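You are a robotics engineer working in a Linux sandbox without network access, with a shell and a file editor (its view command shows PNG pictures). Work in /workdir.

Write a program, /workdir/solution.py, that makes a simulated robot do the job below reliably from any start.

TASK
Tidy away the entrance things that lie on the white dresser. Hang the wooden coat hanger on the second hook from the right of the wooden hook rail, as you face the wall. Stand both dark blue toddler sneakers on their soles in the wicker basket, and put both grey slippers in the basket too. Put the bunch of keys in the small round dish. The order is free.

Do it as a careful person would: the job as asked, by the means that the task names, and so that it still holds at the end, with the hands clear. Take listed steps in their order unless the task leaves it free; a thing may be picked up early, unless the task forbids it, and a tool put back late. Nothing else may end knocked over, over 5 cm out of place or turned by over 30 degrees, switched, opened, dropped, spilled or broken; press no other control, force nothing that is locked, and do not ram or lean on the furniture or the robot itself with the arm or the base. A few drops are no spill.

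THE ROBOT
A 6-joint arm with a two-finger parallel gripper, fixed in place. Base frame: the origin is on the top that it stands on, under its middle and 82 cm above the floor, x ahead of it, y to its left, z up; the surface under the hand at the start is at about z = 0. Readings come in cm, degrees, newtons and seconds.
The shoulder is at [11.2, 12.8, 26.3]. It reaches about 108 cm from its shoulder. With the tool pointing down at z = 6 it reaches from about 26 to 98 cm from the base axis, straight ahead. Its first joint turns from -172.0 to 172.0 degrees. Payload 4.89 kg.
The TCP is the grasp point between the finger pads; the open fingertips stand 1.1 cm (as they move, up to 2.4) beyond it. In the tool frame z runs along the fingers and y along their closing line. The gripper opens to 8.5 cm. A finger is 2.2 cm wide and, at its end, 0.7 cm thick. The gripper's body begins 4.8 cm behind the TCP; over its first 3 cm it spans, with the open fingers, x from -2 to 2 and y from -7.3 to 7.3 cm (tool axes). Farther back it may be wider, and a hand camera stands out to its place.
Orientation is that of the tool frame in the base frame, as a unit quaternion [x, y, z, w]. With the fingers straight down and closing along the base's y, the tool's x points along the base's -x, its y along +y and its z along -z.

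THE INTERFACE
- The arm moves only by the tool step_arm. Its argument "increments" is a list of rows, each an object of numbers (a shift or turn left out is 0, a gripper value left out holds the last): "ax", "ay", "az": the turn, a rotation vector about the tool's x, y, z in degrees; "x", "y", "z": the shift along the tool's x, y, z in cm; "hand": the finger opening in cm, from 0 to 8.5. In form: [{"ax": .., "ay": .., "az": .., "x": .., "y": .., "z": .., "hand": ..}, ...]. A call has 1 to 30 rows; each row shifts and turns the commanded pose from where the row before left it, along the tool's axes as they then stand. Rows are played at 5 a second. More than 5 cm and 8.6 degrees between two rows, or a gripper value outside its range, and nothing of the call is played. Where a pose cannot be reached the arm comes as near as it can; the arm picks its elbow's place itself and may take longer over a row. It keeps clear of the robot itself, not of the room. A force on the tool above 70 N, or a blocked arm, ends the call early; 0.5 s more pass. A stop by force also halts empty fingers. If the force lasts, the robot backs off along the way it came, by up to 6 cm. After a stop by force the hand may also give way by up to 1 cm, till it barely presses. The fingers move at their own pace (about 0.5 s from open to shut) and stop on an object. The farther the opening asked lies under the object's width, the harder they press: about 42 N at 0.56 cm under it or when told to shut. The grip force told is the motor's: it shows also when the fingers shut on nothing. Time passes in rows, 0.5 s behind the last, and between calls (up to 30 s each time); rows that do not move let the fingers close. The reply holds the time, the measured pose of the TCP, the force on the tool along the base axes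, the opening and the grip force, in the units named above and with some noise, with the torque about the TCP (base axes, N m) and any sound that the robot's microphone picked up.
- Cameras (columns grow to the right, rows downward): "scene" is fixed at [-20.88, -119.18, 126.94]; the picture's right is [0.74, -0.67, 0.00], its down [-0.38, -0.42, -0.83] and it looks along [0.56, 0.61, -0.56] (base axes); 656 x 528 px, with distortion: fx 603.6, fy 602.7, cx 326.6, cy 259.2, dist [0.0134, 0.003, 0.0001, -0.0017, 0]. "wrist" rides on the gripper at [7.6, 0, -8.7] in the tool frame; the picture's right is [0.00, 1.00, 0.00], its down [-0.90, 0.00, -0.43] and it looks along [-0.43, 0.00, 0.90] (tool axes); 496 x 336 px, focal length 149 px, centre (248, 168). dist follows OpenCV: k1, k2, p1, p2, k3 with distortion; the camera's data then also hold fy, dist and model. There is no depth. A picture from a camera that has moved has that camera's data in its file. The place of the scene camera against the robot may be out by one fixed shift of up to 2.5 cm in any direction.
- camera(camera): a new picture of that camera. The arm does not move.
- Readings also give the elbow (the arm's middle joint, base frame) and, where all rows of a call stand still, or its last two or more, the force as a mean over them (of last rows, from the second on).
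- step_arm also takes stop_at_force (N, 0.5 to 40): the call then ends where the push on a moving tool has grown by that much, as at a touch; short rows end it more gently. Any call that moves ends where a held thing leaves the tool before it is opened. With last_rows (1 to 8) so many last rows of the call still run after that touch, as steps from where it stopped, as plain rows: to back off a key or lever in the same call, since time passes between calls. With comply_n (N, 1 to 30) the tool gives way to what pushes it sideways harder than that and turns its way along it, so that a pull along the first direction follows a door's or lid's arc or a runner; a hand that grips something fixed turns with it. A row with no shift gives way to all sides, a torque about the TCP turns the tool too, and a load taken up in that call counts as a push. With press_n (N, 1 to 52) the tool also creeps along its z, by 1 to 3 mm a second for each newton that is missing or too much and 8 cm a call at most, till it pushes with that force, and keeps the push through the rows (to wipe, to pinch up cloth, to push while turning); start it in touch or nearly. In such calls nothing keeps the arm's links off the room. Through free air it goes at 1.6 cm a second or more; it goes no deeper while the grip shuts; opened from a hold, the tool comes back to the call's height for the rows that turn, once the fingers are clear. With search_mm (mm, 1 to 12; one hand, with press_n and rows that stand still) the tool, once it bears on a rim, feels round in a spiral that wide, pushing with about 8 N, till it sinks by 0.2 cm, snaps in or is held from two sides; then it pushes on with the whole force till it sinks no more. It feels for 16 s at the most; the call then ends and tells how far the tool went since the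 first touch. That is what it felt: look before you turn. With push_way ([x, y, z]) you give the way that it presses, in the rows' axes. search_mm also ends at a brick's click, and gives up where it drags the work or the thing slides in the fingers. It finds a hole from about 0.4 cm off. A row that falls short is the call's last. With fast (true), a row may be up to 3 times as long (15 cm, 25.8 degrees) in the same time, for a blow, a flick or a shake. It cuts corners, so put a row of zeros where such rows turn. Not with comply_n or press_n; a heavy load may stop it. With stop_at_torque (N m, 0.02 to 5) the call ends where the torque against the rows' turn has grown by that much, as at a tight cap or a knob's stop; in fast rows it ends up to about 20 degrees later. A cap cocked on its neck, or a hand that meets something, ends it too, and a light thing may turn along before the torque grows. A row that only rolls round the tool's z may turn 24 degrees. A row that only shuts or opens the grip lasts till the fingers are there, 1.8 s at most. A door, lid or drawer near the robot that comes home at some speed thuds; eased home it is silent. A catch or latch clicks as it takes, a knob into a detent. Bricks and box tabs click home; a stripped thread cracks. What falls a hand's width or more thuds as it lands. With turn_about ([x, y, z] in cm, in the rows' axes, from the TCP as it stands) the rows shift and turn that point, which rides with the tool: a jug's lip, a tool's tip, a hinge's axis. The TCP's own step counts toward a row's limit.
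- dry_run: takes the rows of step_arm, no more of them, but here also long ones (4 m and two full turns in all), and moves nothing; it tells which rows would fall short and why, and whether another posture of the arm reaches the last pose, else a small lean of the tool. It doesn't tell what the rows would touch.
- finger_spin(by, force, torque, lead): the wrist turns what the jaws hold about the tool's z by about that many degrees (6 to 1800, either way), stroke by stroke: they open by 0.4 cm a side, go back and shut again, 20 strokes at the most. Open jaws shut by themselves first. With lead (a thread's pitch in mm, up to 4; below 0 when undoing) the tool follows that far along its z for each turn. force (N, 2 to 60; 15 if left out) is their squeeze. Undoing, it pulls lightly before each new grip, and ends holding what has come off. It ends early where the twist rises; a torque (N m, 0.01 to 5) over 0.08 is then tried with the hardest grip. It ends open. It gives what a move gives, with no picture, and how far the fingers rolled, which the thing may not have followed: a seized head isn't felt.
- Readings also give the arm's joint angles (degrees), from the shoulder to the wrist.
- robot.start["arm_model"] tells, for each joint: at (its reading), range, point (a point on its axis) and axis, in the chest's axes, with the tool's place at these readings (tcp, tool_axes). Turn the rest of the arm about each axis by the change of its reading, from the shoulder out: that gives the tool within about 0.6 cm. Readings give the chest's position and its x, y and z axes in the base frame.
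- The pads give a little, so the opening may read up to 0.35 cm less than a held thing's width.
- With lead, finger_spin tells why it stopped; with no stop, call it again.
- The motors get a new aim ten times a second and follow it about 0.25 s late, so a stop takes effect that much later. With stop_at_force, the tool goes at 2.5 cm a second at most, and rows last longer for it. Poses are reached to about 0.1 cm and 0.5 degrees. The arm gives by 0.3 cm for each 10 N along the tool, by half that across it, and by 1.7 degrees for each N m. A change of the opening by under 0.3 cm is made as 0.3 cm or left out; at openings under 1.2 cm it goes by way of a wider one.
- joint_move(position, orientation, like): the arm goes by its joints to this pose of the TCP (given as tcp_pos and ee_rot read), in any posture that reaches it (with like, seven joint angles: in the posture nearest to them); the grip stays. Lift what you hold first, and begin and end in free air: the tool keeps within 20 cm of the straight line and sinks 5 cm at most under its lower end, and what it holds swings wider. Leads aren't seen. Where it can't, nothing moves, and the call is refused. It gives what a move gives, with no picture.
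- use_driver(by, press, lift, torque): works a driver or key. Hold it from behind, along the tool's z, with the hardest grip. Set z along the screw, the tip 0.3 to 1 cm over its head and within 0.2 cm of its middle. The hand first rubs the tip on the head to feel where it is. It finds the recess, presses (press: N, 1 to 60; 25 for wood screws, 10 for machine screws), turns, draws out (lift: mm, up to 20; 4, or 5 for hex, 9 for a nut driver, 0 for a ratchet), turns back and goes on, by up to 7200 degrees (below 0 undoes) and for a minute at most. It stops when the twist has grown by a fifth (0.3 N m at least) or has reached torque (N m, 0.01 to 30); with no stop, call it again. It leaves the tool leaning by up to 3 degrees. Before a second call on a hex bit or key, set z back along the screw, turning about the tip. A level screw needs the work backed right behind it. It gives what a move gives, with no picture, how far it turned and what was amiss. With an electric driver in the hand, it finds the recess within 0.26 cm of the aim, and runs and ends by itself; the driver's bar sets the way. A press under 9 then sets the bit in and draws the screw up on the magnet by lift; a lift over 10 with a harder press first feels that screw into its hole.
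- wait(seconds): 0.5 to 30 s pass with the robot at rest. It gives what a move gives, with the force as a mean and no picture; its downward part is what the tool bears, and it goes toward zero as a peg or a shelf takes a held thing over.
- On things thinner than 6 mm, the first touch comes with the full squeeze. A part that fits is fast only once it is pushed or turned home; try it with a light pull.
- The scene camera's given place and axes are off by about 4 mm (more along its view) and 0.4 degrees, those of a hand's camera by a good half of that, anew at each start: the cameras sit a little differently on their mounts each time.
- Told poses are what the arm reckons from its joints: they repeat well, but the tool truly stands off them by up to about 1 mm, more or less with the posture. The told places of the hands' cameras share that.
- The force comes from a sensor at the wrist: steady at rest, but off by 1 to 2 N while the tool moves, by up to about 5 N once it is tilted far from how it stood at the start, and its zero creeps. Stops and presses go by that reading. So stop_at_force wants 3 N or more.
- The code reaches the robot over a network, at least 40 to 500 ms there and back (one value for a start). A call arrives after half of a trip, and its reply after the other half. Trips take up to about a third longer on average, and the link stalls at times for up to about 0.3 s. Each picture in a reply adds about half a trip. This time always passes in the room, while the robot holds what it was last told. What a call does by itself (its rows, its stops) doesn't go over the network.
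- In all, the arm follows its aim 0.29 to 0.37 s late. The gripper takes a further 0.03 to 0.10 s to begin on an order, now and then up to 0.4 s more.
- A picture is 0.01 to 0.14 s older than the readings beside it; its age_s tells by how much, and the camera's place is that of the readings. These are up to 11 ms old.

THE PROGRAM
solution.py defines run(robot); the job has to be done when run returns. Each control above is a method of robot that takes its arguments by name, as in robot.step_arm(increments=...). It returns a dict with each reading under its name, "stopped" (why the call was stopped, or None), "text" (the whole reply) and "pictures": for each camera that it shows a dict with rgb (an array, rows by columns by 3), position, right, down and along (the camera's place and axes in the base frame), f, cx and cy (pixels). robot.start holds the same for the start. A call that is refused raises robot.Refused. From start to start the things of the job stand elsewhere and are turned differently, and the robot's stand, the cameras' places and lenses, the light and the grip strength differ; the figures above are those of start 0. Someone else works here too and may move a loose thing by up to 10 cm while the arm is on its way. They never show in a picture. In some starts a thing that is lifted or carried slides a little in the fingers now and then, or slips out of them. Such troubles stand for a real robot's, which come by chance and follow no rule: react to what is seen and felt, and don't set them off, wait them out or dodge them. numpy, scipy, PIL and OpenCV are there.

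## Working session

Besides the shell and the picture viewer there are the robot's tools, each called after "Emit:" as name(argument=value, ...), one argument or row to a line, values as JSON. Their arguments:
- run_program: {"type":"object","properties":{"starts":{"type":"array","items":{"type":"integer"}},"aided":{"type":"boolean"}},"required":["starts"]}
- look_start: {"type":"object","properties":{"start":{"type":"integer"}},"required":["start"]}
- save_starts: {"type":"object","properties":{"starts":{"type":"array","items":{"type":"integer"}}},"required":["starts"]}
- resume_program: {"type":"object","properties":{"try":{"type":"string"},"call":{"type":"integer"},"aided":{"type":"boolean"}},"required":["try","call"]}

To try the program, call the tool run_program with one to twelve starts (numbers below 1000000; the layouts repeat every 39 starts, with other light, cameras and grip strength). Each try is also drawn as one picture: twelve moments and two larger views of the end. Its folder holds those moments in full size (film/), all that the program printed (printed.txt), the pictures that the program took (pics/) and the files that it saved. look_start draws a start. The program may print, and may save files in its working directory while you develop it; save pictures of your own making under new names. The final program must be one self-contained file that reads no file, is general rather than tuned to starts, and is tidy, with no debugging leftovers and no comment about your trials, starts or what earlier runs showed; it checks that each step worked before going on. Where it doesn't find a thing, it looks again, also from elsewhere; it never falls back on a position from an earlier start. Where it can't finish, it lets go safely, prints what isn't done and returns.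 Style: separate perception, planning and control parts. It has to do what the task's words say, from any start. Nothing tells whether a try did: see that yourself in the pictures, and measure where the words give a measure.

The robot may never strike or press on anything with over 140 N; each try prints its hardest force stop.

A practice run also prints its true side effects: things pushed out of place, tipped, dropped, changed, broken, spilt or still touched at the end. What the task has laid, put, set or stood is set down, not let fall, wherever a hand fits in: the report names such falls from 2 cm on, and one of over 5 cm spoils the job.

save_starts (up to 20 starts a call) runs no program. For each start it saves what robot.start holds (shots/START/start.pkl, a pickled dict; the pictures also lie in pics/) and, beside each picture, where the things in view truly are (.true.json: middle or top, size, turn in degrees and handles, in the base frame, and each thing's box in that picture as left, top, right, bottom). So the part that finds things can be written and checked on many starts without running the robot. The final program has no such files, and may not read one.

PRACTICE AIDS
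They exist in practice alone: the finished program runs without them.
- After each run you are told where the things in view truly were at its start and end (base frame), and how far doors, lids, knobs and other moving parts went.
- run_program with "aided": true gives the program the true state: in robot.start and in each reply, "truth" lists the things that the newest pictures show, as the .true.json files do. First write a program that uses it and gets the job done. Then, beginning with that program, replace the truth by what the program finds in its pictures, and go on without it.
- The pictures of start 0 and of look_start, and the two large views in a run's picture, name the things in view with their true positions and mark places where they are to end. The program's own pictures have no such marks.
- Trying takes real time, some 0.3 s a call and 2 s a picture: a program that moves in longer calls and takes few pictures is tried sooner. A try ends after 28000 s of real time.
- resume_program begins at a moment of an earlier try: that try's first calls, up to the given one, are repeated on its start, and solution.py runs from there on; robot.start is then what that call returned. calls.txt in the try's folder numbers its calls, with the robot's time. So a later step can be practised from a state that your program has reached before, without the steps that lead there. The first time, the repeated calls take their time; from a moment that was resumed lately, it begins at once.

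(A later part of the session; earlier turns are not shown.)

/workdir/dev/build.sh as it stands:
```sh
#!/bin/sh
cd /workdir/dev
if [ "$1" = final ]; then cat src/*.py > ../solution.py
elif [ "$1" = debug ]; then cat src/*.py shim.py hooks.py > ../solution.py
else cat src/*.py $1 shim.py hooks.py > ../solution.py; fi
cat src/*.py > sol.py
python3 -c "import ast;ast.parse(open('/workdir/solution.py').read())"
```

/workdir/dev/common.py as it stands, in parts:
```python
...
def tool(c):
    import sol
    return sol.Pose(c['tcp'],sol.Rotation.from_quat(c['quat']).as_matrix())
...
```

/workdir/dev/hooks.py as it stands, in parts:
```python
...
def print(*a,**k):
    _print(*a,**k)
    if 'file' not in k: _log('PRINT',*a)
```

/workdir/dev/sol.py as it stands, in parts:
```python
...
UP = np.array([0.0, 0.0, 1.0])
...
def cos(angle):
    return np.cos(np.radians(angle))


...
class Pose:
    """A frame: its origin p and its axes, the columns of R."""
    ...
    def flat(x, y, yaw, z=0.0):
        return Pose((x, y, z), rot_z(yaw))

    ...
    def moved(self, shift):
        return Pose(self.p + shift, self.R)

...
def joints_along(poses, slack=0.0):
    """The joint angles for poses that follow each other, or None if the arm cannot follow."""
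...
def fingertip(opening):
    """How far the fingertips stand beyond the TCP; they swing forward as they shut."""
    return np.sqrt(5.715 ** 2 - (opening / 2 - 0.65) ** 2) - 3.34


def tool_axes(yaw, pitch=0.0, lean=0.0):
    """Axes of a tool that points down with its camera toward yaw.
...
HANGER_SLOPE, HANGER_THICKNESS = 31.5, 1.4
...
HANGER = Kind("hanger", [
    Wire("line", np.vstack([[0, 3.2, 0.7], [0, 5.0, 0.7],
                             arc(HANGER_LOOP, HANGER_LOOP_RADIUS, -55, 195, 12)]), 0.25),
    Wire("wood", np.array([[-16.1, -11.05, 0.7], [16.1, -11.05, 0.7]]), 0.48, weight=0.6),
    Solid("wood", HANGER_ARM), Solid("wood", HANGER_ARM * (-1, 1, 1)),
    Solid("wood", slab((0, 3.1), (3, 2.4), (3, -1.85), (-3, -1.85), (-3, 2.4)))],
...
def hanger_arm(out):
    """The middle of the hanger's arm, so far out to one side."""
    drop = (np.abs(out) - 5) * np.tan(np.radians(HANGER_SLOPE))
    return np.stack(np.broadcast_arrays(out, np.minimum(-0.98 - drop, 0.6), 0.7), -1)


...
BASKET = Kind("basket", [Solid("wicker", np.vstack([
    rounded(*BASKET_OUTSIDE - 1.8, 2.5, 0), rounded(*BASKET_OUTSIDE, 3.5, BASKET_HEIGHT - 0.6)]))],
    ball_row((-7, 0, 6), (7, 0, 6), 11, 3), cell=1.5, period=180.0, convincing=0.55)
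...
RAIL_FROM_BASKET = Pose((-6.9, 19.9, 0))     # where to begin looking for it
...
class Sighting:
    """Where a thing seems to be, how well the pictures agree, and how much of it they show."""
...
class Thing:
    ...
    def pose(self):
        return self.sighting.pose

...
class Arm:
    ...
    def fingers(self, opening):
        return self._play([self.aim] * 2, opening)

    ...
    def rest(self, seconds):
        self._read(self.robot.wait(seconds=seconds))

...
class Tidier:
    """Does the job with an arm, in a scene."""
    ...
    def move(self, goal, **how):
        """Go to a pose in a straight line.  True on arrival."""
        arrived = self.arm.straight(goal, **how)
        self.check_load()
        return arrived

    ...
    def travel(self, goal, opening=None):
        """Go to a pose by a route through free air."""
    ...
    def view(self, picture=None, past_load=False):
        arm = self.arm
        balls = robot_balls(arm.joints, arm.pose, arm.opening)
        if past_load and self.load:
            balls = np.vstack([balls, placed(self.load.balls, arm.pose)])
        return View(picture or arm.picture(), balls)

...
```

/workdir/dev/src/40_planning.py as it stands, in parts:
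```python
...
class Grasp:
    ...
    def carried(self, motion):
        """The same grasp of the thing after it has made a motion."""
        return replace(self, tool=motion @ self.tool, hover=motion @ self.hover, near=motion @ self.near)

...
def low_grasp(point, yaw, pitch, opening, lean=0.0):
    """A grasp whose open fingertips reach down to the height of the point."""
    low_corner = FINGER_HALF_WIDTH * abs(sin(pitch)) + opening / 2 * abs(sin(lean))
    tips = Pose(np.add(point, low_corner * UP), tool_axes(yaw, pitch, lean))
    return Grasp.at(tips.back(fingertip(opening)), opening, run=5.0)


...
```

```bash
cd /workdir/dev; cat > x_grip.py <<'E'


# ---------------- practice only: which grip holds the hanger ----------------
_SETS=[(1,6.5,0,0),(1,7.5,0,0),(1,9,0,0),(1,7.5,12,0),(1,7.5,20,0),(1,7.5,20,.3),(1,6.5,20,.3),(1,5.5,20,.3),(1,6.5,-15,.1),(1,5.5,-15,.1),(1,4.5,0,.1),(1,2.2,0,.1),(-1,7,0,.1),(-1,2.2,0,.1)]
def _tidy(s):
    h=s.scene.hanger
    s.travel(Pose((55,-25,40),tool_axes(0)),8.5); s.view()
    T=_TRUTH; x=T['basket']; s.scene.basket.sighting=Sighting(BASKET,Pose.flat(*x['top'][:2],x['yaw']),1,1)
    s.scene.wall=s.scene.basket.pose@RAIL_FROM_BASKET
    for side,out,pitch,deep in _SETS:
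        x=T['wooden hanger']; P=Pose.flat(*x['centre'][:2],x['yaw']); h.sighting=Sighting(HANGER,P,1,1)
        slope=HANGER_SLOPE if out>4 else 16; op=6.3 if out>4 else 7.2
        point=hanger_arm(side*out)*(1,1,0) if out>4 else np.array([side*1.9,0.35,0])
        point[2]=0.15+(fingertip(3.5)-fingertip(op))*cos(pitch)-deep
        g=low_grasp(point,slope if side<0 else 180-slope,pitch,op).carried(P)
        if joints_along([g.hover,g.tool]) is None: print(side,out,pitch,'unreachable'); continue
        s.travel(g.hover,op); s.move(g.near); s.move(g.tool,step=1,touch=8); s.arm.fingers(1.0); w=s.arm.opening; f=s.arm.force[2]
        s.move(g.tool.moved(15*UP)); s.arm.rest(1); s.view(); x=T['wooden hanger']
        print(side,out,pitch,deep,'w %.2f %.2f sq %.0f fz %.0f'%(w,s.arm.opening,s.arm.squeeze,f),'tilt',x['tilt'])
        s.move(g.tool.moved(.3*UP),step=1); s.arm.fingers(op); s.move(g.near); s.move(g.hover); s.view()
Tidier.tidy=_tidy
E
./build.sh x_grip.py; tail -3 /workdir/runs/023_start21/calls.txt
```

```text
315 737.3 s camera
316 739.6 s step_arm
317 739.7 s camera
```

Emit:
resume_program(
  try="023_start21",
  call=176,
  aided=true,
)

```text
start 21: the program ran to its end; ended at 683 s after 159 calls; force stops 0; side effects: none; picture: runs/024_start21/film.png
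truly, at the start (base frame, cm): wooden hanger middle [98.1, -26.4, 0.7], turned -45.0 degrees; fourth hook rail hook top [83.7, 0.3, 66.8], turned -45.0 degrees; right toddler sneaker middle [39.5, -7.6, 3.6], turned -88.0 degrees; basket top [68.6, -4.9, 0.8], turned -45.0 degrees; left toddler sneaker middle [30.0, -25.0, 3.6], turned -138.0 degrees; left kids slipper middle [38.4, -37.3, 2.3], turned -102.0 degrees; right kids slipper middle [56.6, -25.3, 2.2], turned -21.0 degrees; bunch of keys middle [82.9, -40.8, 0.3], turned 110.0 degrees; key dish top [72.6, -73.1, 0.8], turned -101.0 degrees
truly, at the end (base frame, cm): wooden hanger middle [57.2, -31.5, 0.7], turned -65.0 degrees; fourth hook rail hook top [83.7, 0.3, 66.8], turned -45.0 degrees; right toddler sneaker middle [66.3, -2.4, 4.4], turned -138.0 degrees; left toddler sneaker middle [71.8, -7.8, 4.4], turned -136.0 degrees; left kids slipper middle [76.8, -12.5, 3.1], turned -134.0 degrees; right kids slipper middle [59.6, 3.1, 3.0], turned 48.0 degrees; bunch of keys middle [82.9, -40.8, 0.3], turned 110.0 degrees; key dish top [72.6, -73.1, 0.8], turned -101.0 degrees; hat basket middle [68.6, -4.9, 6.5], turned -45.0 degrees; folding umbrella middle [36.3, 5.5, 2.6], turned 45.0 degrees; top right hall dresser drawer middle [68.3, -43.3, -17.1], slid to 0.0 (shut 0.0, open 63.3)
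truly, parts that move: key cabinet door turns from 0 (shut) to 105 (open) degrees: 0 at the start, 0 to 0 on the way, 0 at the end; top right hall dresser drawer slides from 0 (shut) to 633 (open) mm: 0 at the start, 0 to 0 on the way, 0 at the end; key cabinet lock turns from 0 (shut) to 90 (open) degrees: 0 at the start, 0 to 0 on the way, 0 at the end; middle right hall dresser drawer slides from 0 (shut) to 633 (open) mm: 0 at the start, 0 to 0 on the way, 0 at the end
1 6.5 0 0 w 3.41 3.41 sq 21 fz 2 tilt 0
1 7.5 0 0 w 3.35 3.35 sq 21 fz 1 tilt 2
1 9 0 0 w 3.31 3.31 sq 21 fz 2 tilt 2
1 7.5 12 0 w 3.35 3.35 sq 21 fz 2 tilt 1
1 7.5 20 0 w 3.35 3.31 sq 21 fz 1 tilt 42
1 7.5 20 0.3 w 3.35 3.31 sq 21 fz 5 tilt 40
1 6.5 20 0.3 w 3.41 3.41 sq 20 fz 8 tilt 2
1 5.5 20 0.3 w 3.60 3.41 sq 21 fz 7 tilt 23
1 6.5 -15 0.1 w 3.41 3.41 sq 21 fz 6 tilt 4
1 5.5 -15 0.1 w 3.80 3.72 sq 21 fz 6 tilt 8
1 4.5 0 0.1 w 4.28 4.20 sq 21 fz 5 tilt 4
1 2.2 0 0.1 w 5.12 5.12 sq 21 fz 3 tilt 0
-1 7 0 0.1 w 3.41 3.35 sq 21 fz 9 tilt 1
-1 2.2 0 unreachable
Not done: hanger, sneaker, sneaker, slipper, slipper, keys.
```

```bash
cd /workdir/dev; wc -l src/*; cat build.sh; cat src/00_head.py src/10_geometry.py src/20_things.py
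```

```text
    18 src/00_head.py
   211 src/10_geometry.py
   205 src/20_things.py
   509 src/30_perception.py
   166 src/35_scene.py
   484 src/40_planning.py
   117 src/50_control.py
   527 src/60_job.py
  2237 total
#!/bin/sh
cd /workdir/dev
if [ "$1" = final ]; then cat src/*.py > ../solution.py
elif [ "$1" = debug ]; then cat src/*.py shim.py hooks.py > ../solution.py
else cat src/*.py $1 shim.py hooks.py > ../solution.py; fi
cat src/*.py > sol.py
python3 -c "import ast;ast.parse(open('/workdir/solution.py').read())"
"""Tidy the entrance things on the dresser.

The hanger goes on the second hook from the right, the sneakers and slippers
into the basket, the keys into the dish.  The file has these parts: geometry,
the shapes of the things, perception, planning, control, and the job itself.
Lengths are in cm, angles in degrees, places in the robot's base frame.
"""
import itertools
from contextlib import contextmanager, suppress
from dataclasses import dataclass, field, replace
from functools import partial

import cv2
import numpy as np
from scipy import ndimage
from scipy.spatial.distance import cdist
from scipy.spatial.transform import Rotation


# =============================================================================
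# Geometry
# =============================================================================

UP = np.array([0.0, 0.0, 1.0])


def sin(angle):
    return np.sin(np.radians(angle))


def cos(angle):
    return np.cos(np.radians(angle))


def rot_x(angle):
    c, s = cos(angle), sin(angle)
    return np.array([[1, 0, 0], [0, c, -s], [0, s, c]])


def rot_y(angle):
    c, s = cos(angle), sin(angle)
    return np.array([[c, 0, s], [0, 1, 0], [-s, 0, c]])


def rot_z(angle):
    c, s = cos(angle), sin(angle)
    return np.array([[c, -s, 0], [s, c, 0], [0, 0, 1]])


def heading(angle):
    return np.array([cos(angle), sin(angle), 0.0])


def bearing(vector):
    return float(np.degrees(np.arctan2(vector[1], vector[0])))


def wrap(angle):
    return (angle + 180.0) % 360.0 - 180.0


def unit(vector):
    vector = np.asarray(vector, float)
    return vector / (np.linalg.norm(vector, axis=-1, keepdims=True) + 1e-12)


def apart(a, b):
    """The level distance between two points."""
    return float(np.hypot(a[0] - b[0], a[1] - b[1]))


class Pose:
    """A frame: its origin p and its axes, the columns of R."""

    def __init__(self, p=(0, 0, 0), R=None):
        self.p = np.array(p, float)
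        self.R = np.eye(3) if R is None else np.array(R, float)

    @staticmethod
    def flat(x, y, yaw, z=0.0):
        return Pose((x, y, z), rot_z(yaw))

    @property
    def yaw(self):
        return bearing(self.R[:, 0])

    @property
    def tilt(self):
        """How far its z leans from the vertical."""
        return float(np.degrees(np.arccos(np.clip(self.R[2, 2], -1, 1))))

    def __matmul__(self, other):
        return Pose(self.p + self.R @ other.p, self.R @ other.R)

    def inverse(self):
        return Pose(-self.R.T @ self.p, self.R.T)

    def world(self, points):
        return np.asarray(points, float) @ self.R.T + self.p

    def local(self, points):
        return (np.asarray(points, float) - self.p) @ self.R

    def moved(self, shift):
        return Pose(self.p + shift, self.R)

    def back(self, distance):
        """The frame drawn back along its own z."""
        return self.moved(-distance * self.R[:, 2])

    def turn_to(self, other):
        """The rotation vector, in this frame's axes, that leads to the other's."""
        return Rotation.from_matrix(self.R.T @ other.R).as_rotvec(degrees=True)

    def gap(self, other):
        """Distance and angle to another frame."""
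        return (float(np.linalg.norm(other.p - self.p)),
                float(np.linalg.norm(self.turn_to(other))))

    def toward(self, other, share):
        turn = Rotation.from_rotvec(share * self.turn_to(other), degrees=True)
        return Pose(self.p + share * (other.p - self.p), self.R @ turn.as_matrix())

    def line_to(self, other, count=5):
        return [self.toward(other, share) for share in np.linspace(0, 1, count)]


@dataclass
class Box:
    """A box that spans low..high in a frame."""
    frame: Pose
    low: tuple
    high: tuple

    def distance(self, points):
        local = self.frame.local(points)
        out = np.maximum(np.subtract(self.low, local), local - self.high)
        return np.linalg.norm(np.maximum(out, 0), axis=-1) + np.minimum(out.max(-1), 0)

    def floor(self, cell):
        """A table of points over its bottom face."""
        xs, ys = (np.arange(self.low[axis], self.high[axis], cell) for axis in (0, 1))
        return self.frame.world(np.stack(np.meshgrid(xs, ys, self.low[2]), -1)[:, :, 0])


# ---- The arm and the hand ---------------------------------------------------

SHOULDER = np.array([6.0, 0.0, 26.3])     # on the first joint's axis
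UPPER_ARM, FOREARM, SIDE_OFFSET, WRIST_LINK, TOOL_LENGTH = 42.5, 39.2, 13.4, 10.0, 24.2
JOINT_RANGE = np.array([[-168, 168], [-45, 108], [11, 160],
                        [-62, 270], [9, 166], [-173.5, 173.5]], float)
TOOL_DOWN = np.diag([-1.0, 1.0, -1.0])
LENS = np.array([7.6, 0.0, -8.7])         # the wrist camera in the tool frame
FULL_OPENING = 8.5
FINGER_HALF_WIDTH = 1.1


def link_frames(q):
    """Frames of upper arm, forearm, wrist and tool at the joint angles q."""
    swing = rot_z(q[0])
    upper = Pose(SHOULDER, swing @ rot_y(q[1]))
    fore = upper @ Pose((0, 0, UPPER_ARM), rot_y(q[2]))
    wrist = fore @ Pose((0, SIDE_OFFSET, FOREARM), rot_y(-q[3]))
    tool = wrist @ Pose((WRIST_LINK, 0, 0), rot_x(90 - q[4]) @ TOOL_DOWN @ rot_z(q[5]))
    return upper, fore, wrist, tool.back(-TOOL_LENGTH)


def tool_at(q):
    return link_frames(q)[3]


def joints_for(tool, slack=0.0):
    """The joint angles for a tool pose, elbow up, or None where there are none."""
    centre = tool.back(TOOL_LENGTH).p - SHOULDER
    radius = np.hypot(centre[0], centre[1])
    if radius < SIDE_OFFSET + 2:
        return None
    q1 = wrap(bearing(centre) - np.degrees(np.arcsin(SIDE_OFFSET / radius)))
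    swing = rot_z(q1)
    along = swing.T @ tool.R[:, 2]
    q5 = np.degrees(np.arccos(np.clip(along[1], -1, 1)))
    pitch = bearing((-along[2], -along[0]))
    x, _, z = swing.T @ centre - WRIST_LINK * rot_y(pitch)[:, 0]
    bend = (x * x + z * z - UPPER_ARM ** 2 - FOREARM ** 2) / (2 * UPPER_ARM * FOREARM)
    if abs(bend) > 1:
        return None
    q3 = np.degrees(np.arccos(bend))
    q2 = bearing((z, x)) - bearing((UPPER_ARM + FOREARM * bend, FOREARM * sin(q3)))
    q4 = (q2 + q3 - pitch + 76) % 360 - 76
    roll = (swing @ rot_y(pitch) @ rot_x(90 - q5) @ TOOL_DOWN).T @ tool.R
    q = np.array([q1, q2, q3, q4, q5, bearing(roll[:, 0])])
    inside = (q >= JOINT_RANGE[:, 0] - slack) & (q <= JOINT_RANGE[:, 1] + slack)
    return q if inside.all() else None


def joints_along(poses, slack=0.0):
    """The joint angles for poses that follow each other, or None if the arm cannot follow."""
    path = []
    for pose in poses:
        q = joints_for(pose, slack)
        if q is None or (path and np.abs(q - path[-1]).max() > 60):
            return None
        path.append(q)
    return path


def spare_reach(q):
    """How much farther the arm could stretch."""
    return (UPPER_ARM + FOREARM) * (1 - cos(q[2] / 2))


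def wrist_gap(q):
    """The room that is left as the wrist folds; it depends on how the hand is rolled."""
    return 0.8 * (146 + 22 * sin(q[5] - 55) ** 2 - q[4])


def fingertip(opening):
    """How far the fingertips stand beyond the TCP; they swing forward as they shut."""
    return np.sqrt(5.715 ** 2 - (opening / 2 - 0.65) ** 2) - 3.34


def tool_axes(yaw, pitch=0.0, lean=0.0):
    """Axes of a tool that points down with its camera toward yaw.

    Pitch swings the fingers toward the camera's side, which lifts the camera;
    lean swings them to the left of it.
    """
    return rot_z(yaw) @ rot_x(lean) @ rot_y(-pitch) @ np.diag([1.0, -1.0, -1.0])



# =============================================================================
# The things: each in its own frame, with the origin under its middle
# =============================================================================

@dataclass
class Solid:
    """A convex piece of a thing.  With facing, a patch seen from that side only."""
    colour: str
    corners: np.ndarray
    facing: tuple = None
    weight: float = 1.0
    outlined: bool = True                    # whether its edge stands out


@dataclass
class Wire:
    """A thin piece of a thing."""
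    colour: str
    points: np.ndarray
    radius: float
    weight: float = 1.0
    outlined = True
    facing = None


@dataclass(eq=False)
class Kind:
    """A kind of thing: its pieces for perception and its bulk for planning."""
    name: str
    pieces: list                             # later ones cover earlier ones
    balls: np.ndarray = None                 # rows of x, y, z, radius
    rests: tuple = (Pose(),)                 # the ways in which it can lie
    cell: float = 0.8                        # how finely it has to be searched for
    period: float = 360.0                    # the turn after which it looks the same
    convincing: float = 0.45                 # the score from which on a sighting counts
    soft_width: float = 0.0                  # a grip narrower than this squashes it

    @property
    def corners(self):
        return np.vstack([piece.corners for piece in self.pieces
                          if isinstance(piece, Solid) and piece.outlined])

    def squashed(self, axis, opening):
        """Its shape between fingers that close along an axis of its own frame."""
        if opening >= self.soft_width:
            return self
        middle = self.corners.mean(0)
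        squash = (1 - opening / self.soft_width) * np.outer(axis, axis)
        return replace(self, pieces=[
            replace(piece, corners=piece.corners - (piece.corners - middle) @ squash)
            for piece in self.pieces])


def ball_row(start, end, radius, count):
    return np.c_[np.linspace(start, end, count), np.full(count, radius)]


def mirrored(*points):
    """The points and their images on the other side of y = 0."""
    return np.vstack([points, np.multiply(points, (1, -1, 1))])


def block(xs, ys, zs):
    return np.array(list(itertools.product(xs, ys, zs)), float)


def slab(*outline, thickness=1.4):
    return np.array([[x, y, z] for z in (0, thickness) for x, y in outline], float)


def arc(centre, radius, start=0, end=360, count=25):
    return np.array([np.add(centre, radius * heading(a)) for a in np.linspace(start, end, count)])


def rounded(half_x, half_y, radius, z):
    """The outline of a level rectangle with round corners."""
    return np.vstack([arc((x * (half_x - radius), y * (half_y - radius), z), radius, a, a + 90, 5)
                      for x, y, a in ((1, 1, 0), (-1, 1, 90), (-1, -1, 180), (1, -1, 270))])


def shoe_rests(half_width, height):
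    """A shoe on its sole, on either side, and upside down."""
    on_side = [Pose((0, 0, half_width), rot_x(96 * way) @ rot_z(5 * way)) @ Pose((0, 0, -height / 2))
               for way in (1, -1)]
    return Pose(), *on_side, Pose((0, 0, height - 1), rot_x(180) @ rot_y(-15))


SNEAKER = Kind("sneaker", [
    Solid("navy", mirrored((-7.2, 0.5, 0.4), (-6.3, 1.9, 0), (-4.8, 2.1, 0), (-0.5, 2.1, 0),
                           (-7.2, 0.7, 2.9), (-6.0, 1.7, 2.8), (-4.0, 2.0, 3.0), (-0.7, 2.1, 3.4),
                           (-6.6, 0.5, 5.9), (-5.6, 1.3, 5.4), (-2.5, 1.8, 5.4), (-2.3, 0.9, 7.1),
                           (-0.1, 1.3, 5.2))),
    Solid("navy", mirrored((-1.2, 2.0, 0), (1.5, 2.7, 0), (3.2, 3.2, 0), (5.3, 2.9, 0.2),
                           (6.5, 2.0, 0.2), (7.3, 0.8, 0.4), (7.2, 0.8, 2.1), (6.5, 1.5, 2.5),
                           (4.5, 2.3, 2.5), (2.8, 2.8, 2.2), (4.6, 0.9, 3.3), (2.0, 1.2, 3.8),
                           (-0.8, 2.0, 3.5), (-1.2, 1.1, 5.7))),
    Solid("any", mirrored((-6.6, 0.5, 5.9), (-5.6, 1.3, 5.4), (-2.6, 1.5, 5.4), (-2.3, 0.9, 7.1),
                          (-0.8, 0.9, 5.7)), facing=(0, 0, 1), weight=0)],
    np.vstack([ball_row((-5.2, 0, 2.2), (-1.5, 0, 2.2), 2.2, 3),
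               ball_row((-5.0, 0, 4.1), (-1.5, 0, 5.0), 2.0, 3),
               [[1.0, 0, 2.7, 2.7], [3.2, 1.3, 1.9, 1.9], [3.2, -1.3, 1.9, 1.9], [5.6, 0, 1.8, 1.8]]]),
    shoe_rests(2.6, 7.2))

SLIPPER = Kind("slipper", [
    Solid("grey", mirrored((-7.5, 0.7, 0.4), (-6.7, 1.6, 0), (-5.3, 2.1, 0), (-1.1, 1.9, 0),
                           (-7.0, 0.6, 3.4), (-6.5, 1.6, 3.2), (-4.5, 2.1, 3.0), (-1.5, 1.9, 3.5),
                           (-0.3, 0.7, 4.3))),
    Solid("grey", mirrored((-1.0, 1.8, 0), (1.7, 2.6, 0), (3.8, 2.8, 0), (5.8, 2.4, 0.3),
                           (7.1, 1.6, 0.4), (7.7, 0.5, 0.4), (7.4, 0.6, 1.7), (6.4, 1.7, 2.1),
                           (3.9, 2.5, 2.1), (3.6, 0.8, 2.9), (-0.9, 1.8, 3.6), (-0.3, 0.8, 4.4))),
    Solid("dark", mirrored((-6.6, 0.6, 3.3), (-6.2, 1.2, 3.2), (-4.4, 1.6, 2.9), (-2.0, 1.45, 3.1),
                           (-1.0, 0.9, 4.1), (-0.1, 0.3, 4.4)), facing=(0, 0, 1), weight=2),
    Solid("dark", mirrored((-7.4, 0.6, 0), (-6.7, 1.6, 0), (1.7, 2.5, 0), (3.8, 2.7, 0),
                           (5.8, 2.3, 0), (7.5, 0.6, 0.2)), facing=(0, 0, -1))],
    np.vstack([ball_row((-5.6, 0, 2.0), (0.5, 0, 2.3), 2.05, 4),
               [[3.2, 1.2, 1.6, 1.6], [3.2, -1.2, 1.6, 1.6], [6.0, 0, 1.5, 1.5]]]),
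    shoe_rests(2.3, 4.4), soft_width=4.3)

KEY_RING, KEY_RING_RADIUS = np.array([-2.2, 0.0, 0.0]), 1.3
KEY_LENGTH, KEY_FAN, KEYS_HEIGHT = 5.7, (-30, 0, 30), 0.7


def key_bunch(heads):
    """Three keys that fan out from a ring: (colour, angle) of each head, the lowest first."""
    blades = [Wire("metal" if angle else "brass",
                   KEY_RING + np.outer((3.0, KEY_LENGTH), heading(angle)) + 0.35 * UP, 0.38)
              for angle in KEY_FAN]
    heads = [Solid(colour, Pose(KEY_RING, rot_z(angle)).world(
        rounded(1.15, 1.12, 0.4, 0.25 + 0.2 * level) + (1.75, 0, 0)), weight=float(colour != "any"))
        for level, (colour, angle) in enumerate(heads)]
    ring = Wire("metal", arc(KEY_RING + 0.3 * UP, KEY_RING_RADIUS, 80, 280, 9), 0.1, weight=0.4)
    around = Solid("white", arc((0, 0, 0), 6), weight=0.8, outlined=False)
    balls = np.array([[-2.4, 0, 0.4, 1.1], [-0.7, 1.1, 0.4, 1.2], [-0.7, -1.1, 0.4, 1.2],
                      [2.2, 2.5, 0.4, 0.7], [2.2, -2.5, 0.4, 0.7], [2.9, 0, 0.4, 0.7]])
    return Kind("keys", [around, ring, *blades, *heads], balls, cell=0.4, convincing=0.38)


KEYS = key_bunch([("blue", -30), ("any", 0), ("dark", 30)])
KEYS_OVERTURNED = key_bunch([("dark", -30), ("any", 0), ("blue", 30)])

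DISH_RADIUS, DISH_HEIGHT = 5.5, 2.4
DISH_FLOOR_RADIUS, DISH_FLOOR = 3.0, 0.8
DISH = Kind("dish", [
    Solid("smooth", arc((0, 0, DISH_HEIGHT), DISH_RADIUS - 0.5), weight=0.4, outlined=False),
    Wire("line", arc((0, 0, DISH_HEIGHT), DISH_RADIUS, count=37), 0.4)],
    np.vstack([np.c_[arc((0, 0, 1.9), DISH_RADIUS - 0.5, count=31), np.full(31, 0.6)],
               [0, 0, -3, 4]]), cell=0.5, period=1.0)

HANGER_LOOP, HANGER_LOOP_RADIUS = np.array([0.0, 8.7, 0.7]), 2.7      # its wire hook
HANGER_SLOPE, HANGER_THICKNESS = 31.5, 1.4
HANGER_OVERTURNED = Pose((0, 0, HANGER_THICKNESS), rot_y(180))
HANGER_ARM = slab((2.6, 2.6), (4.6, 1.5), (17.9, -7.3), (16.6, -9.7), (2.6, -1.85))
HANGER = Kind("hanger", [
    Wire("line", np.vstack([[0, 3.2, 0.7], [0, 5.0, 0.7],
                             arc(HANGER_LOOP, HANGER_LOOP_RADIUS, -55, 195, 12)]), 0.25),
    Wire("wood", np.array([[-16.1, -11.05, 0.7], [16.1, -11.05, 0.7]]), 0.48, weight=0.6),
    Solid("wood", HANGER_ARM), Solid("wood", HANGER_ARM * (-1, 1, 1)),
    Solid("wood", slab((0, 3.1), (3, 2.4), (3, -1.85), (-3, -1.85), (-3, 2.4)))],
    np.vstack([ball_row((-16.8, -8.3, 0.7), (-2, 0.8, 0.7), 1.5, 7),
               ball_row((16.8, -8.3, 0.7), (2, 0.8, 0.7), 1.5, 7),
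               ball_row((-15.5, -11.1, 0.7), (15.5, -11.1, 0.7), 0.7, 11),
               np.c_[arc(HANGER_LOOP, HANGER_LOOP_RADIUS, -45, 180, 6), np.full(6, 0.4)]]),
    (Pose(), HANGER_OVERTURNED), convincing=0.35)
HANGER_CLOSE_UP = replace(HANGER, pieces=[replace(HANGER.pieces[0], radius=0.3, weight=3.0),
                                          *HANGER.pieces[1:]])        # its wire counts for more


def hanger_arm(out):
    """The middle of the hanger's arm, so far out to one side."""
    drop = (np.abs(out) - 5) * np.tan(np.radians(HANGER_SLOPE))
    return np.stack(np.broadcast_arrays(out, np.minimum(-0.98 - drop, 0.6), 0.7), -1)


BASKET_FLOOR, BASKET_HEIGHT, BASKET_FLARE = 0.8, 13.0, 5.0
BASKET_INSIDE = np.array([15.1, 9.6])        # half the size of its floor
BASKET_OUTSIDE = np.array([18.0, 12.0])      # half the size over its rim
BASKET = Kind("basket", [Solid("wicker", np.vstack([
    rounded(*BASKET_OUTSIDE - 1.8, 2.5, 0), rounded(*BASKET_OUTSIDE, 3.5, BASKET_HEIGHT - 0.6)]))],
    ball_row((-7, 0, 6), (7, 0, 6), 11, 3), cell=1.5, period=180.0, convincing=0.55)

CLUTTER_HEIGHT = 8.0                         # nothing else on the dresser is higher

# The rail's frame lies on the wall, under the rail's middle at the height of the
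# dresser's top: x runs to the right and y into the wall.
HOOK_PLACES = 13.93 * np.arange(-2, 3)
HOOK_PRONG = np.array([[0, -8.45, 69.85], [0, -5.7, 66.7], [0, -4.7, 66.05], [0, -3.95, 65.85],
                       [0, -2.1, 66.2]])
HOOK_BELOW = np.array([[0, -6.05, 63.7], [0, -6.0, 62.5], [0, -5.2, 61.5], [0, -4.2, 61.3],
                       [0, -3.4, 61.65], [0, -2.1, 62.7]])
RAIL = Kind("rail", [
    Solid("wood", block((-34.3, 34.3), (-2.2, -0.5), (60.3, 69.75))),
    *[Solid("black", block((x - 0.8, x + 0.8), (-2.2,), (62.15, 66.7))) for x in HOOK_PLACES],
    *[Wire("black", wire + (x, 0, 0), 0.38) for x in HOOK_PLACES
      for wire in (HOOK_PRONG, HOOK_BELOW)]],
    ball_row((-30, -3, 65), (30, -3, 65), 5, 9), convincing=0.38)
RAIL_FROM_BASKET = Pose((-6.9, 19.9, 0))     # where to begin looking for it
HANGING = 0.0, -4.2, 63.7, 0.0               # the hanger at rest, as hanger_at takes it


def hanger_at(hook, overturned, x, y, z, swing, skew=0.0):
    """The hanger with its loop's middle at x, y, z of a hook, and its foot swung from the wall."""
    axes = rot_z(skew) @ rot_x(90 - swing) @ rot_y(180 * overturned)
    return hook @ Pose(np.array([-x if overturned else x, y, z]) - axes @ HANGER_LOOP, axes)
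```

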